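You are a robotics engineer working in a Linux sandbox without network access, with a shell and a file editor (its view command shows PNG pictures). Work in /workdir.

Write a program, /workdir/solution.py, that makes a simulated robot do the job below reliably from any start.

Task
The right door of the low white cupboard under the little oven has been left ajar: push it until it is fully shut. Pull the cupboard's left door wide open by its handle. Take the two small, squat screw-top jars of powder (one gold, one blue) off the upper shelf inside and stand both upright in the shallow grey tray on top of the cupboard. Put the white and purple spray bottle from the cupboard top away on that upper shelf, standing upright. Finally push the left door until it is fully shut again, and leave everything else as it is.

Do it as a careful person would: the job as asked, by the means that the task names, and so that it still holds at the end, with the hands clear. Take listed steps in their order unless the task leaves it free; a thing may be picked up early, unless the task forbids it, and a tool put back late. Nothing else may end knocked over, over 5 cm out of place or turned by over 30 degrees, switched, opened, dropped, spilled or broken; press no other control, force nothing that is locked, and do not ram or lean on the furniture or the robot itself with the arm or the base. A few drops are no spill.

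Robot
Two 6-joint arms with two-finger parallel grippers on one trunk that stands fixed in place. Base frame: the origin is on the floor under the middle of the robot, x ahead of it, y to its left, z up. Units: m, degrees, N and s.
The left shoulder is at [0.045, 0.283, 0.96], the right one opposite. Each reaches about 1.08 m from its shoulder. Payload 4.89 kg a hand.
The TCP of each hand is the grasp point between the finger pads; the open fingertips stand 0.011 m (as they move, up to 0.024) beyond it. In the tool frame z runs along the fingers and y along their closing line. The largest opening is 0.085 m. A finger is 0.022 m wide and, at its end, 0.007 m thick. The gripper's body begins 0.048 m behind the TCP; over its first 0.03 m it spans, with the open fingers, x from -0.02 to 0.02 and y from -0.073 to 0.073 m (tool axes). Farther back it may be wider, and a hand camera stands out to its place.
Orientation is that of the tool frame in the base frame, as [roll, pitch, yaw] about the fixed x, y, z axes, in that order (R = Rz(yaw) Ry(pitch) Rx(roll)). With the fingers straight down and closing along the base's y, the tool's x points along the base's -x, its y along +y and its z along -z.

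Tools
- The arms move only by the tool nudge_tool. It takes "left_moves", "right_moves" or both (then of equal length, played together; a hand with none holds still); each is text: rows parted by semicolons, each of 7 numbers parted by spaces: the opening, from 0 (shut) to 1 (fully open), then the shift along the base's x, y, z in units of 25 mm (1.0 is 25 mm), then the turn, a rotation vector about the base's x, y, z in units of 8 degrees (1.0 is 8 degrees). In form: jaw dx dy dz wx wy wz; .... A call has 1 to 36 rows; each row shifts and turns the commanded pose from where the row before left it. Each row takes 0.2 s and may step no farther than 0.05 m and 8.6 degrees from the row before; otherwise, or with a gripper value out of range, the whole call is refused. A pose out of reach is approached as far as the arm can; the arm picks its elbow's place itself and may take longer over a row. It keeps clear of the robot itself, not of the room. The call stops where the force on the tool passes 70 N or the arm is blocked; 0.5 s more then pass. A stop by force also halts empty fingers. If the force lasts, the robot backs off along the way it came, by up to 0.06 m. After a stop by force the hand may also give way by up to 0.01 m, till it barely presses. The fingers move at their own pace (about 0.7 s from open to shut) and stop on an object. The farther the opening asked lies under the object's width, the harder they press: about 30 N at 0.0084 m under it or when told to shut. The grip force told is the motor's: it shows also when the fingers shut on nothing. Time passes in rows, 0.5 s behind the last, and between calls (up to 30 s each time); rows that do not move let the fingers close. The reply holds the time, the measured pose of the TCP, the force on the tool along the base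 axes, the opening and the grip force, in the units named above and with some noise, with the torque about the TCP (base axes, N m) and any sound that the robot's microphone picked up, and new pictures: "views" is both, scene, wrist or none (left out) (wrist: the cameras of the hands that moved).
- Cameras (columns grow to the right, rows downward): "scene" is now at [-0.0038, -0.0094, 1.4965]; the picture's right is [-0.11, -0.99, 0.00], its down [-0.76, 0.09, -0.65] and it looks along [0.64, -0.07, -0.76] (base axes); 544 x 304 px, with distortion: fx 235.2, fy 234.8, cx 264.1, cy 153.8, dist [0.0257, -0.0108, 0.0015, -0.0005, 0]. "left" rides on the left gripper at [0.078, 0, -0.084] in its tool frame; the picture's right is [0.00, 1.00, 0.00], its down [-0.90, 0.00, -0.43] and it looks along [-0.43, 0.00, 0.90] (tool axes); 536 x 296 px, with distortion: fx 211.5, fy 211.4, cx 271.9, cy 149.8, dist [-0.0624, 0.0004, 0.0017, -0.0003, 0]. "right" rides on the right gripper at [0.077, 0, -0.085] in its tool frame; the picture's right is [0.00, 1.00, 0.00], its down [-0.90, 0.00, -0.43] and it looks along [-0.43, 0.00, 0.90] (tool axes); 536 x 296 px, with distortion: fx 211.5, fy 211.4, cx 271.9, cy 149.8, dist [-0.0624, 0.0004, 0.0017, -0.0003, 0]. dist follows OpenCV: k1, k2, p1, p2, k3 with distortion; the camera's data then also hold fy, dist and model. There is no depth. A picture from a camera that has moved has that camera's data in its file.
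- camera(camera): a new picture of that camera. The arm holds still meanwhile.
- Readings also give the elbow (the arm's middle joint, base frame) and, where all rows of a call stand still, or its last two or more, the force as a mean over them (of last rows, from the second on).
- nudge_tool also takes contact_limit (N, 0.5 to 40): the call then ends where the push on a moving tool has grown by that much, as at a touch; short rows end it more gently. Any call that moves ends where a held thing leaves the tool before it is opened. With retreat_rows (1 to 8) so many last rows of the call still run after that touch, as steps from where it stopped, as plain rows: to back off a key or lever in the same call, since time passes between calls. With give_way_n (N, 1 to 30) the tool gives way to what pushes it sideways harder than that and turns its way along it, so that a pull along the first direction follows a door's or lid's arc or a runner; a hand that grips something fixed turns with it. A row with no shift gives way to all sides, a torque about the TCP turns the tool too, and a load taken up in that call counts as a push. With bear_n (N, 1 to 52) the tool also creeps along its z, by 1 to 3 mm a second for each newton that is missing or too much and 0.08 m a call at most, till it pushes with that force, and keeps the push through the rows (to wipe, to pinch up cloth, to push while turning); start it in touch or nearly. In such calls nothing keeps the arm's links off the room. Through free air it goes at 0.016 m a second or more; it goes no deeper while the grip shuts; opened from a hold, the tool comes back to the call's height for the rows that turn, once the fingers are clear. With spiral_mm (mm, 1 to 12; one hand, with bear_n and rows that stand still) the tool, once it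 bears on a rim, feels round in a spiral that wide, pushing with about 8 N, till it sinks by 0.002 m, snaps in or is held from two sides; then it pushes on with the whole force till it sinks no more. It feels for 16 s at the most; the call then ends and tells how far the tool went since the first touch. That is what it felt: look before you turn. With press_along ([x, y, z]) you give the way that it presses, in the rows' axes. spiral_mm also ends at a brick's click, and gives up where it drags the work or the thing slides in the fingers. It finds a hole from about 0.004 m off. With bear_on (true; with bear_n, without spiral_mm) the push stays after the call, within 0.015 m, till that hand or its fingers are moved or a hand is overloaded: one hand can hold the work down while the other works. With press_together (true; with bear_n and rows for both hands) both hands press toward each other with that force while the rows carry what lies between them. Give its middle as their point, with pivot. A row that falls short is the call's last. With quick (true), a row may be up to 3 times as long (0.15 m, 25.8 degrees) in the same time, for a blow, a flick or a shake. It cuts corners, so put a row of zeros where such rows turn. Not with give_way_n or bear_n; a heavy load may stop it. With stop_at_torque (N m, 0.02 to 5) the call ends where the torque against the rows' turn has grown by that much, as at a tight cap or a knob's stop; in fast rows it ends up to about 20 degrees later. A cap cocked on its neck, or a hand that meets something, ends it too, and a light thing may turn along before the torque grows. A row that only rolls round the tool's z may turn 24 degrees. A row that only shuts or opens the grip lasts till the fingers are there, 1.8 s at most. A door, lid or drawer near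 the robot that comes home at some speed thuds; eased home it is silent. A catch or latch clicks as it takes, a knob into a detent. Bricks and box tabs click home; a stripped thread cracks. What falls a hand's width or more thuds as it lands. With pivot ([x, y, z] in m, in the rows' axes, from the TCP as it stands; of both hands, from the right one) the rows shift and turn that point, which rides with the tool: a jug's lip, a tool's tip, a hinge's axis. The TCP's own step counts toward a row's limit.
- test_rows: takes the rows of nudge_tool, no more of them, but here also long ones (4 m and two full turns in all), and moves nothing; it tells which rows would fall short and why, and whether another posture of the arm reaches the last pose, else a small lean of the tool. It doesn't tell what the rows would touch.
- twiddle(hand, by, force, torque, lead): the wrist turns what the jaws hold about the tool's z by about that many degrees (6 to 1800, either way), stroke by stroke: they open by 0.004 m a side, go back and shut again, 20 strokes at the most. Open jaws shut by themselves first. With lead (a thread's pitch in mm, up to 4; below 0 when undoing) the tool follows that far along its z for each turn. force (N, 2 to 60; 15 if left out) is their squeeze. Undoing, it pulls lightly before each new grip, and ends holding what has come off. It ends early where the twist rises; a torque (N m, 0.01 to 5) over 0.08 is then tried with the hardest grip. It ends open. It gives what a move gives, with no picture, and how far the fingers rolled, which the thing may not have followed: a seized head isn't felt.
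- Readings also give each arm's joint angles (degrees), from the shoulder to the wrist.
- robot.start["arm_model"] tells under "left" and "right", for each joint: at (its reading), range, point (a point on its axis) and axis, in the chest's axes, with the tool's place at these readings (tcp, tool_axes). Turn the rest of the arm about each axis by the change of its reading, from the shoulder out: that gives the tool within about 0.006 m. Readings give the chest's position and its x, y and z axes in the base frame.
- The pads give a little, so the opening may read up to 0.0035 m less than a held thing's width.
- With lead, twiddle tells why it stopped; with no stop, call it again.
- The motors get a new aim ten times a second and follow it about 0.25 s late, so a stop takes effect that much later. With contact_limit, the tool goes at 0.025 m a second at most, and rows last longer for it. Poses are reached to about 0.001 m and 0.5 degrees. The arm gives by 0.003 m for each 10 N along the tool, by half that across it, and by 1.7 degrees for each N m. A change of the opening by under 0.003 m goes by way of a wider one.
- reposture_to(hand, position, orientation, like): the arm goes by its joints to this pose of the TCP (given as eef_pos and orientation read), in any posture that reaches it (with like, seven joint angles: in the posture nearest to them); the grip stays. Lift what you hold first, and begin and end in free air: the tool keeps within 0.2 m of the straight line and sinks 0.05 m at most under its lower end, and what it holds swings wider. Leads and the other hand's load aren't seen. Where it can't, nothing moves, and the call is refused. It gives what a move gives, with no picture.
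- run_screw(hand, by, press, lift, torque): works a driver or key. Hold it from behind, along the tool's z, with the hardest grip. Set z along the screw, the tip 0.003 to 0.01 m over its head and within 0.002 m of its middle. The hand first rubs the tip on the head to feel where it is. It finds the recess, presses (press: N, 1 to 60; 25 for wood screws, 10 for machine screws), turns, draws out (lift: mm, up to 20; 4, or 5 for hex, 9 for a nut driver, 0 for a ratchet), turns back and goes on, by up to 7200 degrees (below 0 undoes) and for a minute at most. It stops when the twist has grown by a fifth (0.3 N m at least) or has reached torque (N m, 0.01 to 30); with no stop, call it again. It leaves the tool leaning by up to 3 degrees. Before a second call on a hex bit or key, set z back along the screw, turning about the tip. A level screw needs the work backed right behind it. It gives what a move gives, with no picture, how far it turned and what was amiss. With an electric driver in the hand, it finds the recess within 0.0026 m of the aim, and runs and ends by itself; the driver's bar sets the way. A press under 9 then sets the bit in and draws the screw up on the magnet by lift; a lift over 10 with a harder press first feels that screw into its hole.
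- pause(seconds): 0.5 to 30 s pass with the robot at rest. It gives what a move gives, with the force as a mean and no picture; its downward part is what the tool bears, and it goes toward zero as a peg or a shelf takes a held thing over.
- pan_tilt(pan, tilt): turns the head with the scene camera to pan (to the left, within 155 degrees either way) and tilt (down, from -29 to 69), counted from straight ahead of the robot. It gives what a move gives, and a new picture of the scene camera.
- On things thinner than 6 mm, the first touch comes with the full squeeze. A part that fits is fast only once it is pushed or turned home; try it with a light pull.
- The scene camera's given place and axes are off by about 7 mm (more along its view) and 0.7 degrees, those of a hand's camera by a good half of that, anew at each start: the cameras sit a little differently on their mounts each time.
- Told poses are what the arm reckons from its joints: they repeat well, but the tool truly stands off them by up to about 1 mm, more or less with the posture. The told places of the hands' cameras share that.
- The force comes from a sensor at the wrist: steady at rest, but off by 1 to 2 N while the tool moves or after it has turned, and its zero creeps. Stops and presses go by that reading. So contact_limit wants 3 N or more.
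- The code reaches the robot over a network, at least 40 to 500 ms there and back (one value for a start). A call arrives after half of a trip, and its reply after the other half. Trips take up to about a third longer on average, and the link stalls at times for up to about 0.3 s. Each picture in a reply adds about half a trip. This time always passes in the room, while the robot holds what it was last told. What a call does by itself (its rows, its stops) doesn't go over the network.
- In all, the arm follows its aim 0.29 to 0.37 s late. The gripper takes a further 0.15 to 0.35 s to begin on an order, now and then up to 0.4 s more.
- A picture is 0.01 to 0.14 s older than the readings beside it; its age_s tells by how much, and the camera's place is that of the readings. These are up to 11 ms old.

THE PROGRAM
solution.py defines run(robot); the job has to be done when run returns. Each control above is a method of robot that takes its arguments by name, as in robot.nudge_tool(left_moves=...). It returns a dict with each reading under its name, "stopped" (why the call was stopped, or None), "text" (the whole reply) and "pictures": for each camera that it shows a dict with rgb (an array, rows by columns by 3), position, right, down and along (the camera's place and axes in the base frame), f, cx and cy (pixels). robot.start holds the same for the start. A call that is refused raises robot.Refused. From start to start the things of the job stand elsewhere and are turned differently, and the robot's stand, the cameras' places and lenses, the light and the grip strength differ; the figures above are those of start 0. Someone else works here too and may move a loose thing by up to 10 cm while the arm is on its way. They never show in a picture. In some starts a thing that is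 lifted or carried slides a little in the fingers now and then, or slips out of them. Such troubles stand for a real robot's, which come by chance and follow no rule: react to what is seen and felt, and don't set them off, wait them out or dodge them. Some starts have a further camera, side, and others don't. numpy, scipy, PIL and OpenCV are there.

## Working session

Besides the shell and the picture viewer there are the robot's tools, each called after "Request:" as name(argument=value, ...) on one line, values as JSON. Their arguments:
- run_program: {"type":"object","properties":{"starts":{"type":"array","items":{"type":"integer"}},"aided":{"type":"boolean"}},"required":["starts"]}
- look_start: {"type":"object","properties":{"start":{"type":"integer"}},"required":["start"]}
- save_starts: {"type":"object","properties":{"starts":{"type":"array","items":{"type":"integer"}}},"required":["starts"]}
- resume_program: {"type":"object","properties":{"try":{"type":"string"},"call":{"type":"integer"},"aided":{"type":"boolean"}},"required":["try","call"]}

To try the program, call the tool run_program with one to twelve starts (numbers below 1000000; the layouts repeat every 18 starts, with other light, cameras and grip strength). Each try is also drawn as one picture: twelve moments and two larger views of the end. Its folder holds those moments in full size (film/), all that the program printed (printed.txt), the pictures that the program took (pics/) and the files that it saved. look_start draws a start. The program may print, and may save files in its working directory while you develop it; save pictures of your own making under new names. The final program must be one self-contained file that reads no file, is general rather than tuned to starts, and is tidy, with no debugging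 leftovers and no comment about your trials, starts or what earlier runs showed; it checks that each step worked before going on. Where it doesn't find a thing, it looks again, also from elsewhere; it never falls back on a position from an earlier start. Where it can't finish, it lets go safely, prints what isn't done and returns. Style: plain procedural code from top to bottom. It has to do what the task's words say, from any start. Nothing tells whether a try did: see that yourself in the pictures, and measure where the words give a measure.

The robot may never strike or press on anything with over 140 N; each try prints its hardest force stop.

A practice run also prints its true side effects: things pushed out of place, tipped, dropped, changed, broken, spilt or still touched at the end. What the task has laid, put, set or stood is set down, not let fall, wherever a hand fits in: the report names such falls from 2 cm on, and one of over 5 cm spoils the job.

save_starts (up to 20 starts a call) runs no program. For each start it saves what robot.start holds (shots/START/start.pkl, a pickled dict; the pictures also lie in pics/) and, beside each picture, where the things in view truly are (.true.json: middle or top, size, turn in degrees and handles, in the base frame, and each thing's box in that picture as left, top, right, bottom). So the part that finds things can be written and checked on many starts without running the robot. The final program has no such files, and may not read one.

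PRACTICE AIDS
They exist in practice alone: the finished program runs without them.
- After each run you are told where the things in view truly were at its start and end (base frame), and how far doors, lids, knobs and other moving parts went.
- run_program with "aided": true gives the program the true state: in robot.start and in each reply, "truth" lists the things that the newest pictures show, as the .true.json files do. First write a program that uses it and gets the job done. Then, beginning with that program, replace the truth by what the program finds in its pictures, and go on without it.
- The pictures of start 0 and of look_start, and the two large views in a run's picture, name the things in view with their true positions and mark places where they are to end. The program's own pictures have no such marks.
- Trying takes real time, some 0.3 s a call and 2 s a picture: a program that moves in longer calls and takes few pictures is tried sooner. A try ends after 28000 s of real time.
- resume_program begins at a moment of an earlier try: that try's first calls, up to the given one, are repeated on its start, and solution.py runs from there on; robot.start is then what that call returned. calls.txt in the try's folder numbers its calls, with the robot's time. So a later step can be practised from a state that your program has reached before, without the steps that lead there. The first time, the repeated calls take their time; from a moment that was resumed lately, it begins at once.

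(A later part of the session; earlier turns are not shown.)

View /workdir/v/a.png

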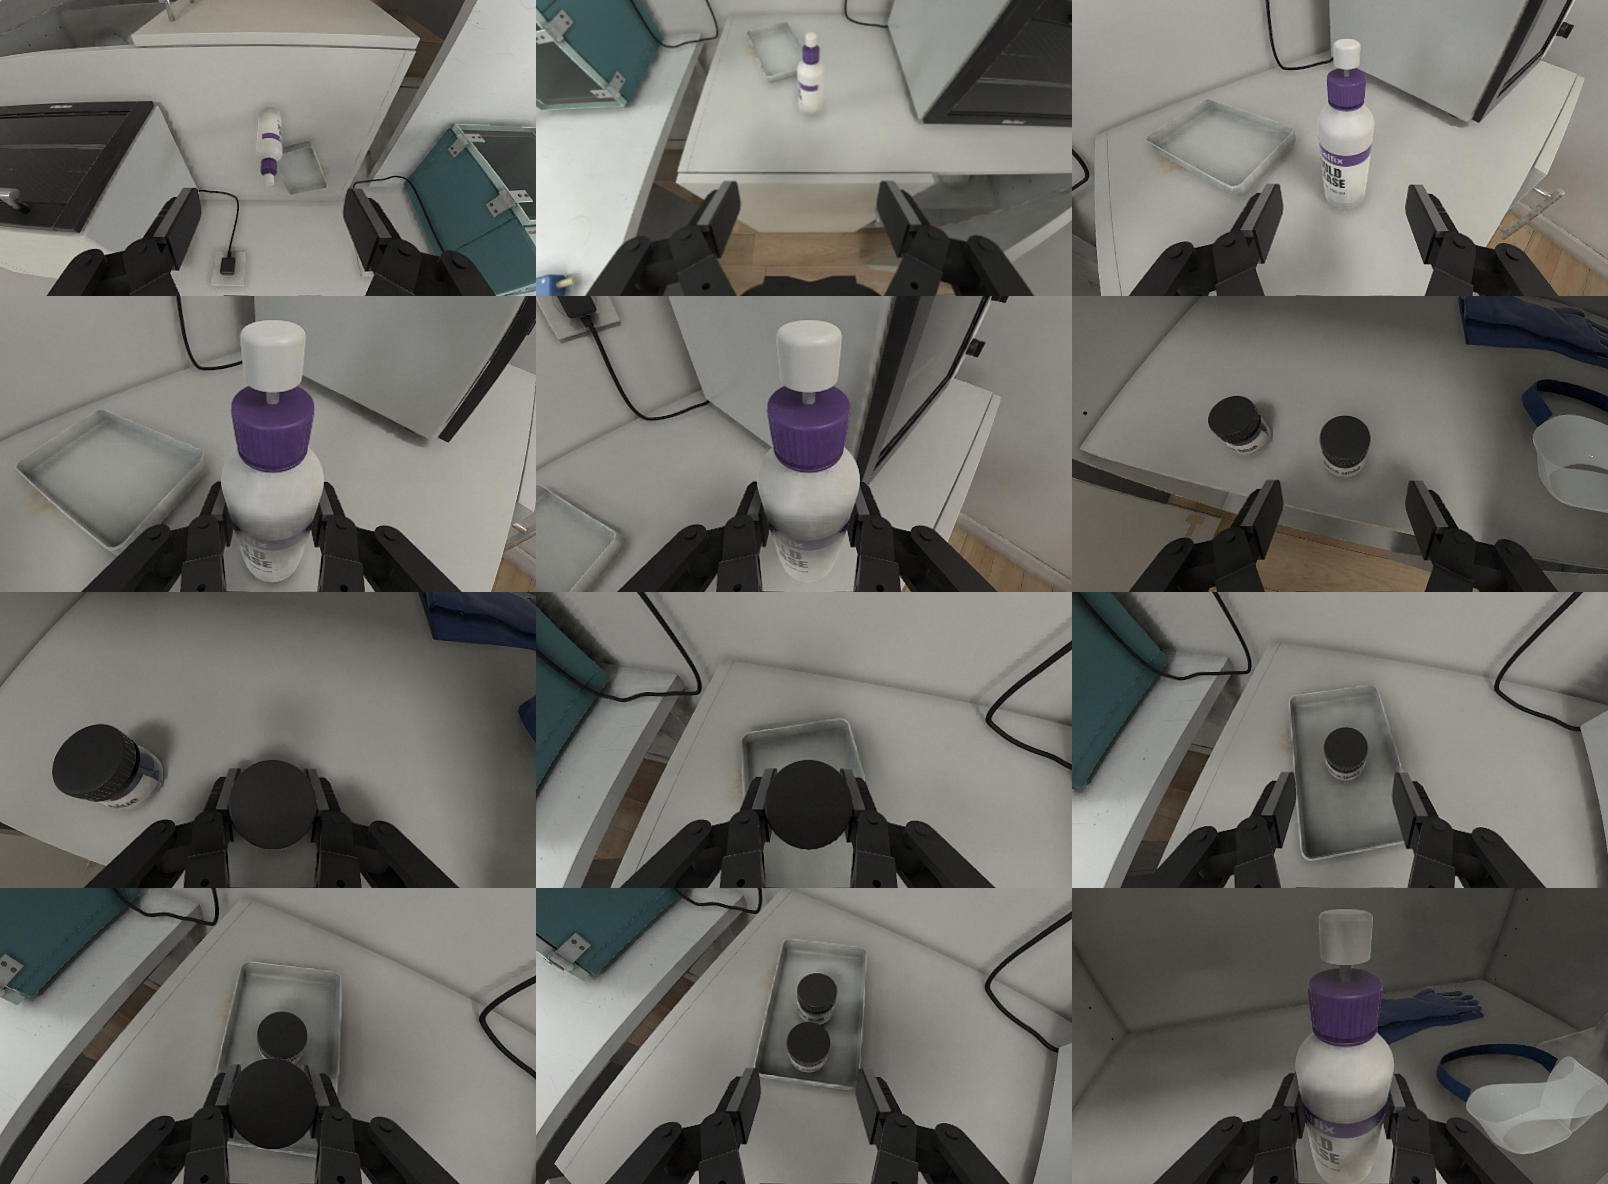

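```bash
cd /workdir && ls && ls src runs && cat src/a_model.py
```

```text
__pycache__
build.sh
dv.py
ed.py
mont.py
pics
runs
shots
solution.py
src
start0
t1.py
t2.py
t3.py
t4.py
tab.py
v
runs:
002_start1
003_start0
004_start12
004_start2
004_start3
005_start1
005_start12
005_start16
005_start3

src:
a_model.py
b_motion.py
d_doors.py
e_things.py
z_explore.py
z_log.py
"""Swap two jars in a cupboard for a spray bottle, and leave both its doors shut.

All places are in the room frame: its origin is on the floor under the middle of the shut doors' front,
x runs into the cupboard, y to the left and z up. Lengths are in m and angles in radians unless named.
"""
import cv2
import numpy as np
from scipy import ndimage
from scipy.optimize import least_squares
from scipy.spatial.transform import Rotation, Slerp

DEG = np.pi / 180
UP = np.array([0.0, 0.0, 1.0])
SIDE = {"left": 1, "right": -1}
OTHER = {"left": "right", "right": "left"}

# The furniture, as boxes (x0, x1, y0, y1, z0, z1).
TOP_Z, SHELF_Z = 0.8, 0.449
FURNITURE = {
    "floor": (-4, 1, -1, 4, -1, 0),
    "back wall": (0.5, 1, -1, 4, 0, 3),
    "side wall": (-4, 1, -1, -0.7, 0, 3),
    "wall shelf": (0.3, 0.5, -0.5, 0.6, 1.22, 1.7),
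    "top": (0.02, 0.5, -0.45, 0.45, 0.78, TOP_Z),
    "left side": (0.02, 0.5, 0.43, 0.45, 0, TOP_Z),
    "right side": (0.02, 0.5, -0.45, -0.43, 0, TOP_Z),
    "shelf": (0.025, 0.5, -0.43, 0.43, 0.43, SHELF_Z),
    "goggles": (0.03, 0.25, -0.43, -0.01, SHELF_Z, 0.53),
    "gloves": (0.25, 0.42, -0.43, 0.04, SHELF_Z, 0.47),
    "plinth": (0.02, 0.5, -0.45, 0.45, 0, 0.1),
    "oven": (0.105, 0.44, -0.43, 0.018, TOP_Z, 1.065),
    "oven handle": (0.055, 0.11, -0.32, -0.02, 1.02, 1.055),
    "oven dials": (0.075, 0.11, -0.42, -0.36, 0.87, 1.02),
    "plug": (0.44, 0.5, 0.0, 0.19, TOP_Z, 1.06),
    "desk": (-0.35, 0.45, 0.55, 2.4, 0.72, 0.75),
    "drawers": (-0.35, 0.45, 0.57, 1.15, 0, 0.72),
    "glue gun": (-0.33, 0.2, 0.58, 1.0, 0.75, 0.79),
    "desk things": (-0.3, 0.45, 0.98, 2.4, 0.75, 1.0),
    "degasser": (0.15, 0.5, 0.62, 0.96, 0.75, 1.11),
}
HINGE_Y, DOOR_WIDTH, DOOR_THICK, DOOR_LOW, DOOR_HIGH = 0.4485, 0.447, 0.018, 0.083, 0.798
HANDLE_ALONG, HANDLE_OUT, HANDLE_Z, HANDLE_HALF, HANDLE_RADIUS = 0.402, 0.038, 0.67, 0.08, 0.006

# The loose things. A hold is the height of the grasp over the foot, a pitch how far the fingers then dip.
TRAY_LENGTH, TRAY_WIDTH, TRAY_HEIGHT, TRAY_FLOOR = 0.18, 0.11, 0.022, 0.002
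KINDS = {
    "jar": {"radius": 0.021, "height": 0.0465, "cap": (0.0205, 0.0355, 0.0465), "hold": 0.029,
            "pitches": (30, 34, 39, 45, 54, 64, 75), "best pitch": 45},
    "bottle": {"radius": 0.022, "height": 0.162, "cap": (0.012, 0.122, 0.142), "hold": 0.072,
               "pitches": (4, 12, 20, 26, 32, 40), "best pitch": 16},
}

# The arms.
SHOULDER = np.array([0.06, 0.42, 0.96])
UPPER_ARM, FOREARM, WRIST_OFFSET, WRIST_LINK, TOOL_LENGTH = 0.425, 0.392, 0.134, 0.1, 0.242
JOINT_LOW = np.array([-165, -60, 7, -62, -164, -172]) * DEG
JOINT_HIGH = np.array([165, 109, 160, 269, 164, 172]) * DEG
LEAST_WRIST_BEND = 15 * DEG
GIVE = 0.00015  # m for each N across the tool
FULL_OPENING, HANDLE_JAWS, LOOSE_JAWS, HELD_JAWS, RELEASE_JAWS = 0.085, 0.04, 0.024, 0.043, 0.06
APPROACH, LIFT = 0.08, 0.06
TRUNK = {"beam": (-0.13, 0.17, -0.55, 0.55, 0.75, 0.8), "post": (-0.1, 0.1, -0.1, 0.1, 0, 0.8),
         "head": (-0.15, 0.04, -0.08, 0.08, 0.8, 1.58)}


class Failed(Exception):
    """A step could not be done."""


# ---------------------------------------------------------------- geometry

def turn_z(angle):
    c, s = np.cos(angle), np.sin(angle)
    o = np.zeros_like(c)
    return np.stack([np.stack([c, -s, o], -1), np.stack([s, c, o], -1), np.stack([o, o, o + 1], -1)], -2)


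def vec(x, y, z):
    return np.stack(np.broadcast_arrays(x, y, z), -1).astype(float)


def dot(a, b):
    return np.sum(a * b, -1)


def norm(a):
    return np.linalg.norm(a, axis=-1)


def wrap(angle):
    return (angle + np.pi) % (2 * np.pi) - np.pi


def combinations(*axes):
    return np.stack(np.meshgrid(*axes, indexing="ij"), -1).reshape(-1, len(axes))


def hand_axes(yaw, pitch, flip):
    """Tool axes for fingers that head along yaw, dip by pitch and close level; flip 1 has the camera on top."""
    yaw, pitch, flip = np.broadcast_arrays(yaw, pitch, flip)
    z = vec(np.cos(yaw) * np.cos(pitch), np.sin(yaw) * np.cos(pitch), -np.sin(pitch))
    y = vec(np.sin(yaw) * flip, -np.cos(yaw) * flip, 0)
    return np.stack([np.cross(y, z), y, z], -1)


def door_point(door, angle, along, out, z):
    """The point so far along a door from its hinge and so far out of its front, with the door open by angle."""
    s, c = np.sin(angle), np.cos(angle)
    return vec(-along * s - out * c, SIDE[door] * (HINGE_Y - along * c + out * s), z)


def box(limits, origin=(0, 0), yaw=0.0, rounding=0.0):
    """A box as (centre, half sizes, yaw, radius of its upright edges), from its limits in a moved frame."""
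    limits = np.reshape(limits, (3, 2))
    centre = turn_z(yaw) @ limits.mean(1) + [origin[0], origin[1], 0]
    return np.r_[centre, abs(limits[:, 1] - limits[:, 0]) / 2, yaw, rounding]


def door_boxes(door, angle):
    s = SIDE[door]
    leaf = (0, DOOR_THICK, 0, -s * DOOR_WIDTH, DOOR_LOW, DOOR_HIGH)
    handle = (-HANDLE_OUT - HANDLE_RADIUS, 0, -s * HANDLE_ALONG - HANDLE_RADIUS, -s * HANDLE_ALONG + HANDLE_RADIUS,
              HANDLE_Z - HANDLE_HALF, HANDLE_Z + HANDLE_HALF)
    return {door + " door": box(leaf, (0, s * HINGE_Y), -s * angle),
            door + " handle": box(handle, (0, s * HINGE_Y), -s * angle)}


def box_distance(points, b):
    def beyond(u, v):
        return np.sqrt(np.maximum(u, 0) ** 2 + np.maximum(v, 0) ** 2) + np.minimum(np.maximum(u, v), 0)

    x, y, z = points[..., 0] - b[0], points[..., 1] - b[1], points[..., 2] - b[2]
    if b[6]:
        x, y = x * np.cos(b[6]) + y * np.sin(b[6]), y * np.cos(b[6]) - x * np.sin(b[6])
    return beyond(beyond(abs(x) - b[3] + b[7], abs(y) - b[4] + b[7]) - b[7], abs(z) - b[5])


# ---------------------------------------------------------------- the arms

def shoulder(world, hand):
    x, y, yaw = world["stand"]
    return turn_z(yaw) @ (SHOULDER * [1, SIDE[hand], 1]) + [x, y, 0]


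def link_axes(world, hand, q):
    """Directions of the wrist's offset, upper arm, forearm and wrist link, and the tool's x, y and z."""
    s = SIDE[hand]
    heading = world["stand"][2] - s * q[..., 0]
    ahead, aside = vec(np.cos(heading), np.sin(heading), 0), s * vec(np.sin(heading), -np.cos(heading), 0)
    wrist = q[..., 1:2] + q[..., 2:3] - q[..., 3:4] + np.pi / 2
    upper, fore, link, across = (ahead * np.sin(a) + UP * np.cos(a)
                                 for a in (q[..., 1:2], q[..., 1:2] + q[..., 2:3], wrist, wrist + np.pi / 2))
    z = aside * np.cos(q[..., 4:5]) + across * np.sin(q[..., 4:5])
    x = s * np.cross(z, link) * np.sin(q[..., 5:6]) - link * np.cos(q[..., 5:6])
    return np.stack([aside, upper, fore, link, x, np.cross(z, x), z], -2)


def tool_pose(world, hand, q):
    axes = link_axes(world, hand, q)
    lengths = np.array([WRIST_OFFSET, UPPER_ARM, FOREARM, WRIST_LINK, 0, 0, TOOL_LENGTH])
    return shoulder(world, hand) + lengths @ axes, np.swapaxes(axes[..., 4:, :], -1, -2)


def joints_for(world, hand, place, axes, branch):
    """Joint angles for tool poses, with the wrist bent to one side (branch 1) or the other (-1).

    Poses out of reach give angles outside the joints' ranges.
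    """
    s = SIDE[hand]
    x, z = axes[..., 0], axes[..., 2]
    centre = place - TOOL_LENGTH * z - shoulder(world, hand)
    radius = np.maximum(norm(centre[..., :2]), WRIST_OFFSET)
    heading = np.arctan2(centre[..., 1], centre[..., 0]) + s * np.arcsin(WRIST_OFFSET / radius)
    ahead, aside = vec(np.cos(heading), np.sin(heading), 0), s * vec(np.sin(heading), -np.cos(heading), 0)
    wrist = np.arctan2(-branch * z[..., 2], branch * dot(z, ahead))
    link = ahead * np.sin(wrist)[..., None] + UP * np.cos(wrist)[..., None]
    out, high = dot(centre, ahead) - WRIST_LINK * np.sin(wrist), centre[..., 2] - WRIST_LINK * np.cos(wrist)
    bend = (out ** 2 + high ** 2 - UPPER_ARM ** 2 - FOREARM ** 2) / (2 * UPPER_ARM * FOREARM)
    elbow = np.arccos(np.clip(bend, -1, 1))
    lift = np.arctan2(out, high) - np.arctan2(FOREARM * np.sin(elbow), UPPER_ARM + FOREARM * np.cos(elbow))
    middle = (JOINT_LOW[3] + JOINT_HIGH[3]) / 2
    return np.stack([wrap(s * (world["stand"][2] - heading)), wrap(lift), elbow,
                     wrap(lift + elbow + np.pi / 2 - wrist - middle) + middle,
                     branch * np.arccos(np.clip(dot(z, aside), -1, 1)),
                     np.arctan2(s * dot(x, np.cross(z, link)), -dot(x, link))], -1)


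def joint_room(q):
    """How far a posture is from the joints' limits and from singular postures; below 0 it is barred."""
    wrist = q[..., 1] + q[..., 2] - q[..., 3] + np.pi / 2
    out = UPPER_ARM * np.sin(q[..., 1]) + FOREARM * np.sin(q[..., 1] + q[..., 2]) + WRIST_LINK * np.sin(wrist)
    return np.min([(q - JOINT_LOW).min(-1), (JOINT_HIGH - q).min(-1), 4 * (out - 0.08),
                   abs(q[..., 4]) - LEAST_WRIST_BEND], 0)


def body_balls(opening, load=()):
    """Balls that cover an arm and its load: their weights on the link axes, radii and part names."""
    balls = [([0.138, t, 0, 0, 0, 0, 0], 0.065, "upper") for t in np.linspace(0, 0.36, 7)]
    balls += [([t, UPPER_ARM, 0, 0, 0, 0, 0], 0.075, "upper") for t in (0.02, 0.09, 0.16)]
    balls += [([0.007, UPPER_ARM, t, 0, 0, 0, 0], 0.047, "fore") for t in np.linspace(0.07, 0.355, 8)]
    balls += [([t, UPPER_ARM, FOREARM, 0, 0, 0, 0], 0.047, "wrist") for t in (-0.016, 0.02, 0.056, 0.092)]
    balls += [([WRIST_OFFSET, UPPER_ARM, FOREARM, t, 0, 0, 0], 0.047, "wrist") for t in (-0.023, 0.018, 0.059)]
    half = opening / 2
    reach = np.sqrt(0.0575 ** 2 - (half - 0.0055) ** 2) - 0.044
    tool = [(0, 0, z, 0.047, "wrist") for z in (-0.265, -0.225, -0.185)]
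    tool += [(0, 0, -0.145, 0.047, "palm"), (0, 0, -0.11, 0.046, "palm"), (0.05, 0, -0.115, 0.02, "palm"),
             (-0.036, 0, -0.115, 0.028, "palm"), (0.083, 0, -0.095, 0.027, "palm")]
    for s in (1, -1):
        tool += [(0, s * 0.022, -0.08, 0.025, "palm"), (0, s * (0.046 + 0.2 * half), 1.5 * reach - 0.083, 0.018, "palm"),
                 (0, s * (0.032 + 0.6 * half), reach - 0.058, 0.017, "palm"),
                 (0, s * (0.012 + 0.55 * half), reach - 0.058, 0.021, "finger")]
        for t in (1, -1):
            tool += [(t * 0.008, s * (half + 0.004), reach + 0.008, 0.0048, "tip"),
                     (t * 0.007, s * (half + 0.004), reach - 0.004, 0.006, "tip"),
                     (t * 0.005, s * (half + 0.008), reach - 0.018, 0.009, "finger"),
                     (t * 0.009, s * (half + 0.010), reach - 0.033, 0.011, "finger"),
                     (t * 0.004, s * (half + 0.023), reach - 0.039, 0.011, "finger")]
    tool += [(*ball, "load") for ball in load]
    balls += [([WRIST_OFFSET, UPPER_ARM, FOREARM, WRIST_LINK, x, y, TOOL_LENGTH + z], r, part)
              for x, y, z, r, part in tool]
    return tuple(np.array(column) for column in zip(*balls))
```

```bash
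cd /workdir && cat src/b_motion.py src/d_doors.py
```

```text
def arm_balls(world, hand):
    """Centres and radii of the balls that cover an arm as it stands."""
    weights, radii, _ = body_balls(opening(world, hand), world["load"][hand])
    return shoulder(world, hand) + weights @ link_axes(world, hand, joints(world, hand)), radii


def clearance(world, hand, q, width, load=(), touch=(), things=None):
    """Least gap of each posture to the room and the robot, but for the (part, thing) pairs in touch."""
    weights, radii, parts = body_balls(width, load)
    stand = world["stand"]
    things = dict(world["things"] if things is None else things)
    things.update({name: box(limits, stand, stand[2]) for name, limits in TRUNK.items()})
    other, other_radii = arm_balls(world, OTHER[hand])
    other = np.vstack([other[other_radii > 0.01]] + [shoulder(world, h) - UP * z for h in SIDE for z in (0, 0.1)])
    other_radii = np.r_[other_radii[other_radii > 0.01] + 0.03, [0.09] * 4]
    arm = np.isin(parts, ["upper", "fore"])
    inner, outer = np.nonzero(arm[:, None] & ~arm & ((parts[:, None] == "upper") | (parts != "wrist")) & (radii > 0.01))
    flat = q.reshape(-1, 6)
    gaps = np.full(len(flat), -1.0)
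    usable = np.nonzero(joint_room(flat) > -2.5 * DEG)[0]
    for first in range(0, len(usable), 400):
        rows = usable[first:first + 400]
        centres = (shoulder(world, hand) + weights @ link_axes(world, hand, flat[rows])).astype(np.float32)
        gap = (norm(centres[:, inner] - centres[:, outer]) - radii[inner] - radii[outer]).min(1) + 0.015
        ends = centres[:, ~arm]
        apart = np.sqrt(np.maximum(dot(ends, ends)[..., None] - 2 * ends @ other.T + dot(other, other), 0))
        gap = np.minimum(gap, (apart - radii[~arm, None] - other_radii).min((1, 2)))
        limbs = norm(centres[:, arm, None] - other[:-4]) - radii[arm, None] - other_radii[:-4]
        gap = np.minimum(gap, limbs.min((1, 2)))
        for name, thing in things.items():
            counted = np.ones(len(parts), bool)
            for part, touched in touch:
                counted &= (parts != part) | (touched != name)
            gap = np.minimum(gap, (box_distance(centres, thing.astype(np.float32)) - radii)[:, counted].min(1))
        gaps[rows] = gap
    return gaps.reshape(q.shape[:-1])


def reachable(q):
    """Whether each run of postures (along the last axis but one) is within limits and free of jumps."""
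    return (joint_room(q).min(-1) > 0) & (abs(np.diff(q, axis=-2)).max((-1, -2), initial=0) < 50 * DEG)


# ---------------------------------------------------------------- readings and moves

def joints(world, hand):
    return np.delete(world["reply"][hand + "_joint angles"], 2) * DEG


def opening(world, hand):
    return float(np.clip(world["reply"][hand + "_gripper_width"], 0, FULL_OPENING))


def force(world, hand):
    return turn_z(world["stand"][2]) @ world["reply"][hand + "_ft_force"]


def pose(world, hand):
    x, y, yaw = world["stand"]
    axes = Rotation.from_euler("xyz", world["reply"][hand + "_orientation"], degrees=True).as_matrix()
    return turn_z(yaw) @ world["reply"][hand + "_eef_pos"] + [x, y, 0], turn_z(yaw) @ axes


def send_rows(world, hand, steps, **options):
    """Play rows of (shift, rotation vector) in the room's axes; tell why the call stopped, or None."""
    to_base = turn_z(-world["stand"][2])
    jaw = world["jaw"][hand] / FULL_OPENING
    rows = [np.r_[jaw, to_base @ step[:3] / 0.025, to_base @ step[3:] / (8 * DEG)] for step in steps]
    text = "; ".join(" ".join(f"{value:.4f}" for value in row) for row in rows)
    world["reply"] = world["robot"].nudge_tool(**{hand + "_moves": text}, **options)
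    return world["reply"]["stopped"]


def set_jaws(world, hand, width, **options):
    world["jaw"][hand] = width
    send_rows(world, hand, np.zeros((4, 6)), **options)


def follow(world, hand, places, axes, pace=1.0, origin=None, **options):
    """Take the tool through the poses, easing in and out; tell why it stopped early, or None.

    The steps count from origin, or else from the pose that the tool is measured at.
    """
    here, here_axes = origin or pose(world, hand)
    places = np.vstack([here, places])
    turns = Rotation.from_matrix(np.concatenate([[here_axes], np.broadcast_to(axes, (len(places) - 1, 3, 3))]))
    q = joints_for(world, hand, places, turns.as_matrix(), np.sign(joints(world, hand)[4]))
    effort = np.max([norm(np.diff(places, axis=0)) / 0.045, (turns[1:] * turns[:-1].inv()).magnitude() / (8 * DEG),
                     abs(wrap(np.diff(q, axis=0))).max(1) / (9 * DEG)], 0) / pace
    marks = np.r_[0, np.cumsum(effort + 1e-6)]
    between = Slerp(marks, turns)
    cuts = np.linspace(0, marks[-1], int(marks[-1] / 32) + 2)
    for begin, end in zip(cuts, cuts[1:]):
        count = int(np.ceil(end - begin)) + 3
        ramp = np.minimum(np.minimum(np.arange(1, count + 1), np.arange(count, 0, -1)), 4)
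        at = np.minimum(begin + (end - begin) * np.r_[0, np.cumsum(ramp)] / ramp.sum(), marks[-1])
        shifts = np.diff([np.interp(at, marks, column) for column in places.T]).T
        rolls = (between(at[1:]) * between(at[:-1]).inv()).as_rotvec()
        stopped = send_rows(world, hand, np.hstack([shifts, rolls]), **options)
        if stopped:
            return stopped
    return None


def shift_tool(world, hand, shift, pace=0.4, **options):
    place, axes = pose(world, hand)
    return follow(world, hand, line(place, place + shift), axes, pace, **options)


# ---------------------------------------------------------------- finding a way

def line(a, b, step=0.015):
    return np.linspace(a, b, int(norm(b - a) / step) + 2)


def find_way(start, goal, low, high, gaps_of, rng):
    """A short way between two states, by two random trees; it keeps a wide berth but near its ends."""
    end_gaps = np.r_[gaps_of(start[None]), gaps_of(goal[None])] - 0.002
    for berth in (0.04, 0.025, 0.012):
        def free_part(a, b):
            states = line(a, b)
            wanted = np.minimum(berth, (end_gaps + berth * 4 * norm(states[:, None] - [start, goal])).min(1))
            blocked = np.nonzero(gaps_of(states) < wanted)[0]
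            return (states[max(blocked[0] - 2, 0)], False) if len(blocked) else (b, True)

        if free_part(start, goal)[1]:
            return line(start, goal)
        trees, way = ([[start]], [[goal]]), None
        for attempt in range(700):
            aim = rng.uniform(low, high)
            aim += rng.uniform() * ((start, goal)[attempt % 2] - aim)
            for tree in trees[::-1] if attempt % 2 else trees:
                branch = tree[np.argmin(norm(np.array([b[-1] for b in tree]) - aim))]
                aim, joined = free_part(branch[-1], aim)
                tree.append(branch + [aim])
            if joined:
                way = trees[0][-1] + trees[1][-1][-2::-1]
                break
        if way is None:
            continue
        way = np.vstack([line(a, b)[:-1] for a, b in zip(way, way[1:])] + [goal])
        for _ in range(120):
            i, j = np.sort(np.clip(rng.integers(-8, len(way) + 8, 2), 0, len(way) - 1))
            if j - i > 2 and free_part(way[i], way[j])[1]:
                way = np.vstack([way[:i], line(way[i], way[j]), way[j + 1:]])
        return way
    raise Failed("the arm finds no free way")


def flip_wrist(world, hand, goal):
    """Bend the wrist over to its other side, in free air on the way to a posture."""
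    start, rng = joints(world, hand), world["rng"]
    options = start + rng.uniform(0, 1, (600, 1)) * (goal - start) + rng.normal(0, 0.4, (600, 6)) * rng.uniform(0, 1, (600, 1))
    options = np.repeat(options[:, None], 2, 1)
    options[..., 4] = np.sign([start[4], goal[4]]) * 20 * DEG
    gap = clearance(world, hand, options, opening(world, hand)).min(1)
    detour = norm(options[:, 0] - start) + norm(options[:, 1] - goal)
    before, after = options[np.argmax(np.minimum(gap, 0.08) - 0.01 * detour - (joint_room(options).min(1) < 0.05))]
    travel(world, hand, before)
    place, axes = tool_pose({"stand": np.zeros(3)}, hand, after)
    world["reply"] = world["robot"].reposture_to(
        hand=hand, position=place.tolist(), like=np.insert(after / DEG, 2, 0).tolist(),
        orientation=Rotation.from_matrix(axes).as_euler("xyz", degrees=True).tolist())
    if abs(joints(world, hand) - after).max() > 6 * DEG:
        raise Failed(f"the {hand} wrist did not bend over")


def go_along(world, hand, postures):
    stopped = follow(world, hand, *tool_pose(world, hand, postures[1:]), 0.6 if world["load"][hand] else 1.0)
    if stopped or abs(joints(world, hand) - postures[-1]).max() > 10 * DEG:
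        raise Failed(f"the {hand} arm did not arrive ({stopped})")


def travel(world, hand, goal):
    """Take an arm to a posture, round whatever is in the way."""
    if abs(joints(world, hand) - goal).max() < 0.5 * DEG:
        return
    if goal[4] * joints(world, hand)[4] < 0:
        flip_wrist(world, hand, goal)
    scale = np.array([0.8, 0.8, 0.6, 0.3, 0.25, 0.1])
    low, high = JOINT_LOW.copy(), JOINT_HIGH.copy()
    (low if goal[4] > 0 else high)[4] = np.sign(goal[4]) * LEAST_WRIST_BEND

    def gaps_of(states):
        return clearance(world, hand, states / scale, opening(world, hand), world["load"][hand])

    way = find_way(joints(world, hand) * scale, goal * scale, low * scale, high * scale, gaps_of, world["rng"])
    go_along(world, hand, way / scale)


def carry(world, hand, goal):
    """Take a held thing to a posture, turning it only about the vertical."""
    start = joints(world, hand)
    (here, here_axes), (there, there_axes) = tool_pose(world, hand, start), tool_pose(world, hand, goal)
    lever = 0.25

    def postures(states):
        return joints_for(world, hand, states[:, :3], turn_z(states[:, 3] / lever) @ there_axes, np.sign(start[4]))

    def gaps_of(states):
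        q = postures(states)
        jumps = np.r_[False, abs(np.diff(q, axis=0)).max(1, initial=0) > 25 * DEG]
        return np.where(jumps, -1, clearance(world, hand, q, opening(world, hand), world["load"][hand]))

    turn = Rotation.from_matrix(here_axes @ there_axes.T).as_rotvec()[2]
    way = find_way(np.r_[here, turn * lever], np.r_[there, 0], np.array([-0.5, -0.4, 0.45, -2 * lever]),
                   np.array([0.4, 0.8, 1.3, 2 * lever]), gaps_of, world["rng"])
    go_along(world, hand, postures(way))


def park(world, hand):
    """Raise an arm out of the other's way and out of the head's view of the cupboard."""
    if hand not in world["rest"]:
        options = combinations(np.arange(-60, 31, 10), [-25], [70, 85], [0], [90], [0]) * DEG
        options[:, 3] = options[:, 1] + options[:, 2]
        weights, radii, _ = body_balls(FULL_OPENING)
        head = np.r_[world["stand"][:2], 1.5]
        sight = np.linspace(head, combinations([0, 0.4], [-0.3, 0, 0.25, 0.5], [0.45, 0.9]), 20).reshape(-1, 3)
        centres = shoulder(world, hand) + weights @ link_axes(world, hand, options)
        aside = (norm(centres[:, :, None] - sight) - radii[:, None]).min((1, 2))
        gap = clearance(world, hand, options, FULL_OPENING)
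        score = np.minimum(aside, 0.15) + 10 * np.minimum(gap, 0.05) - 0.01 * abs(options[:, 0])
        world["rest"][hand] = options[np.argmax(score)]
    travel(world, hand, world["rest"][hand])


# ---------------------------------------------------------------- the doors

def note_door(world, door, angle):
    world["angle"][door] = angle
    world["things"].update(door_boxes(door, angle))


def swing_poses(door, swing, angle):
    """Tool poses on a door at the given angles. The hand's slant to the door changes evenly through a swing."""
    share = np.clip((angle - swing["from"]) / (swing["to"] - swing["from"]), 0, 1)
    slant = swing["slant"] + share * swing["slant change"]
    axes = hand_axes(slant - SIDE[door] * angle, swing["pitch"] + share * swing["pitch change"], swing["flip"])
    if swing["pull"]:
        return door_point(door, angle, HANDLE_ALONG, HANDLE_OUT, swing["z"]) - 0.003 * axes[..., 2], axes
    inward = vec(np.cos(angle), -SIDE[door] * np.sin(angle), 0)
    corner = 0.011 * abs(dot(axes[..., 0], inward)) + 0.007 * abs(dot(axes[..., 1], inward))
    return door_point(door, angle, swing["along"], corner, swing["z"]) - 0.024 * axes[..., 2], axes


def off_door(door, swing, angle):
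    """The shift that takes the hand clear of the door at an end of a swing."""
    away = -0.06 * swing_poses(door, swing, angle)[1][..., 2]
    return away if swing["pull"] else away - 0.03 * vec(np.cos(angle), -SIDE[door] * np.sin(angle), 0)


def draw_swings(rng, pull, count=15000):
    """Random ways to hold a handle or to touch a door, each with how much it is liked."""
    def draw(low, high):
        return rng.uniform(low, high, (count, 1))

    on_top = pull & (draw(0, 1) < 0.2)
    steepest = np.where(on_top, 100, 60 if pull else 88) * DEG
    slant, pitch = draw(-65, 65) * DEG * ~on_top, draw(0, 1) * steepest
    slant_change = (draw(-72, 72) * DEG - slant) * draw(0, 1) ** 0.5 * ~on_top
    pitch_change = (draw(0, 1) * steepest - pitch) * (draw(0, 1) < 0.4)
    along = draw(0.25, 0.42)
    if pull:
        z = np.where(on_top, HANDLE_Z + 0.063, HANDLE_Z + draw(-0.02, 0.03))
        liking = -0.008 * abs(slant_change) - 0.02 * abs(pitch_change) - 0.005 * slant ** 2
    else:
        z = draw(0.6, 0.775)
        liking = 0.05 * along - 0.008 * (slant + slant_change) ** 2 - 0.005 * (pitch + pitch_change) ** 2
    return {"slant": slant, "slant change": slant_change, "pitch": pitch, "pitch change": pitch_change, "along": along,
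            "z": z, "flip": np.sign(draw(-1, 1)), "branch": np.sign(draw(-1, 1))}, liking[:, 0]


def plan_swing(world, door, goal, pull):
    """Choose the hand, and its hold or touch, for moving a door from where it stands to the goal angle."""
    start = world["angle"][door]
    angles = np.r_[start, np.linspace(start, goal, int(abs(goal - start) / (6 * DEG)) + 2), goal]
    touch = [("tip", door + " handle"), ("finger", door + " handle")] if pull else [("tip", door + " door")]
    best, best_score = None, -np.inf
    for hand in SIDE:
        options, score = draw_swings(world["rng"], pull)
        swing = {"hand": hand, "pull": pull, "from": start, "to": goal, **options}
        places, axes = swing_poses(door, swing, angles)
        places[:, [0, -1]] += off_door(door, swing, np.array([start, goal]))
        q = joints_for(world, hand, places, axes, swing["branch"])
        score += (0.08 * np.minimum(joint_room(q).min(1), 0.15) - 0.002 * abs(np.diff(q, axis=1)).max(2).sum(1)
                  - 0.002 * (swing["branch"][:, 0] * joints(world, hand)[4] < 0))
        kept = np.nonzero(reachable(q))[0]
        gap = np.full(len(kept), 0.02)
        for step, angle in sorted(enumerate(angles), key=lambda pair: -pair[1]):
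            things = {**world["things"], **door_boxes(door, angle)}
            near = {name: things.pop(name) for name in (door + " door", door + " handle")}
            width = (HANDLE_JAWS if angle == start else LOOSE_JAWS if angle == goal else 2 * HANDLE_RADIUS) * pull
            gap = np.minimum(gap, clearance(world, hand, q[kept, step], width, things=things) - 0.005)
            kept, gap = kept[gap > 0], gap[gap > 0]
            gap = np.minimum(gap, 4 * clearance(world, hand, q[kept, step], width, touch=touch, things=near))
            kept, gap = kept[gap > 0], gap[gap > 0]
        if len(kept) and (score[kept] + gap).max() > best_score:
            pick = np.argmax(score[kept] + gap)
            best_score = score[kept[pick]] + gap[pick]
            best = {**swing, **{name: values[kept[pick], 0] for name, values in options.items()}, "gap": gap[pick]}
    return best


def reach_door(world, door, swing, width):
    """Bring the hand in front of the place where its swing begins."""
    hand = swing["hand"]
    place, axes = swing_poses(door, swing, swing["from"])
    park(world, OTHER[hand])
    set_jaws(world, hand, width)
    travel(world, hand, joints_for(world, hand, place + off_door(door, swing, swing["from"]), axes, swing["branch"]))
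    return place, axes


def push_door(world, door):
    """Push a door home with the shut fingertips, and feel that it stands against the cupboard."""
    swing = plan_swing(world, door, 0.0, False) or plan_swing(world, door, world["angle"][door] / 2, False)
    if swing is None:
        raise Failed(f"no hand can push the {door} door")
    hand, goal = swing["hand"], swing["to"]
    reach_door(world, door, swing, 0)
    last_bit = min(goal + 3 * DEG, swing["from"])
    stopped = follow(world, hand, *swing_poses(door, swing, np.linspace(swing["from"], last_bit, 40)), 0.2, contact_limit=15)
    if not stopped and goal == 0:
        stopped = follow(world, hand, *swing_poses(door, swing, np.linspace(last_bit, -2 * DEG, 6)), 0.05, contact_limit=8)
    angles = np.arange(-2, 110, 0.1) * DEG
    angle = angles[np.argmin(norm(swing_poses(door, swing, angles)[0] - pose(world, hand)[0]))]
    shut = bool(stopped) and angle < 1.2 * DEG
    note_door(world, door, 0.0 if shut else max(angle, 0.0))
    shift_tool(world, hand, off_door(door, swing, angle))
    return shut


def pull_door(world, door, swing):
    """Take a door by its handle and draw it along its arc, yielding to what pushes the hand off the arc."""
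    hand = swing["hand"]
    place, axes = reach_door(world, door, swing, HANDLE_JAWS)
    held = not follow(world, hand, [place], axes, 0.3, contact_limit=8)
    if held:
        set_jaws(world, hand, 0)
    angle = swing["from"]
    while held and angle < swing["to"]:
        angles = np.linspace(angle, min(angle + (15 if angle > swing["from"] else 5) * DEG, swing["to"]), 6)
        places, axes = swing_poses(door, swing, angles)
        push, along_arc = force(world, hand), vec(np.cos(angle), -SIDE[door] * np.sin(angle), 0)
        give = GIVE * (push - along_arc * dot(push, along_arc))
        held = HANDLE_RADIUS < opening(world, hand) < 3 * HANDLE_RADIUS
        held = held and not follow(world, hand, places[1:] + give, axes[1:], 0.3, (places[0], axes[0]))
        angle = angles[-1] if held else angle
    shift_tool(world, hand, GIVE * force(world, hand))
    set_jaws(world, hand, max(LOOSE_JAWS, opening(world, hand)))
    note_door(world, door, angle)
    shift_tool(world, hand, off_door(door, swing, angle), 0.25)
```

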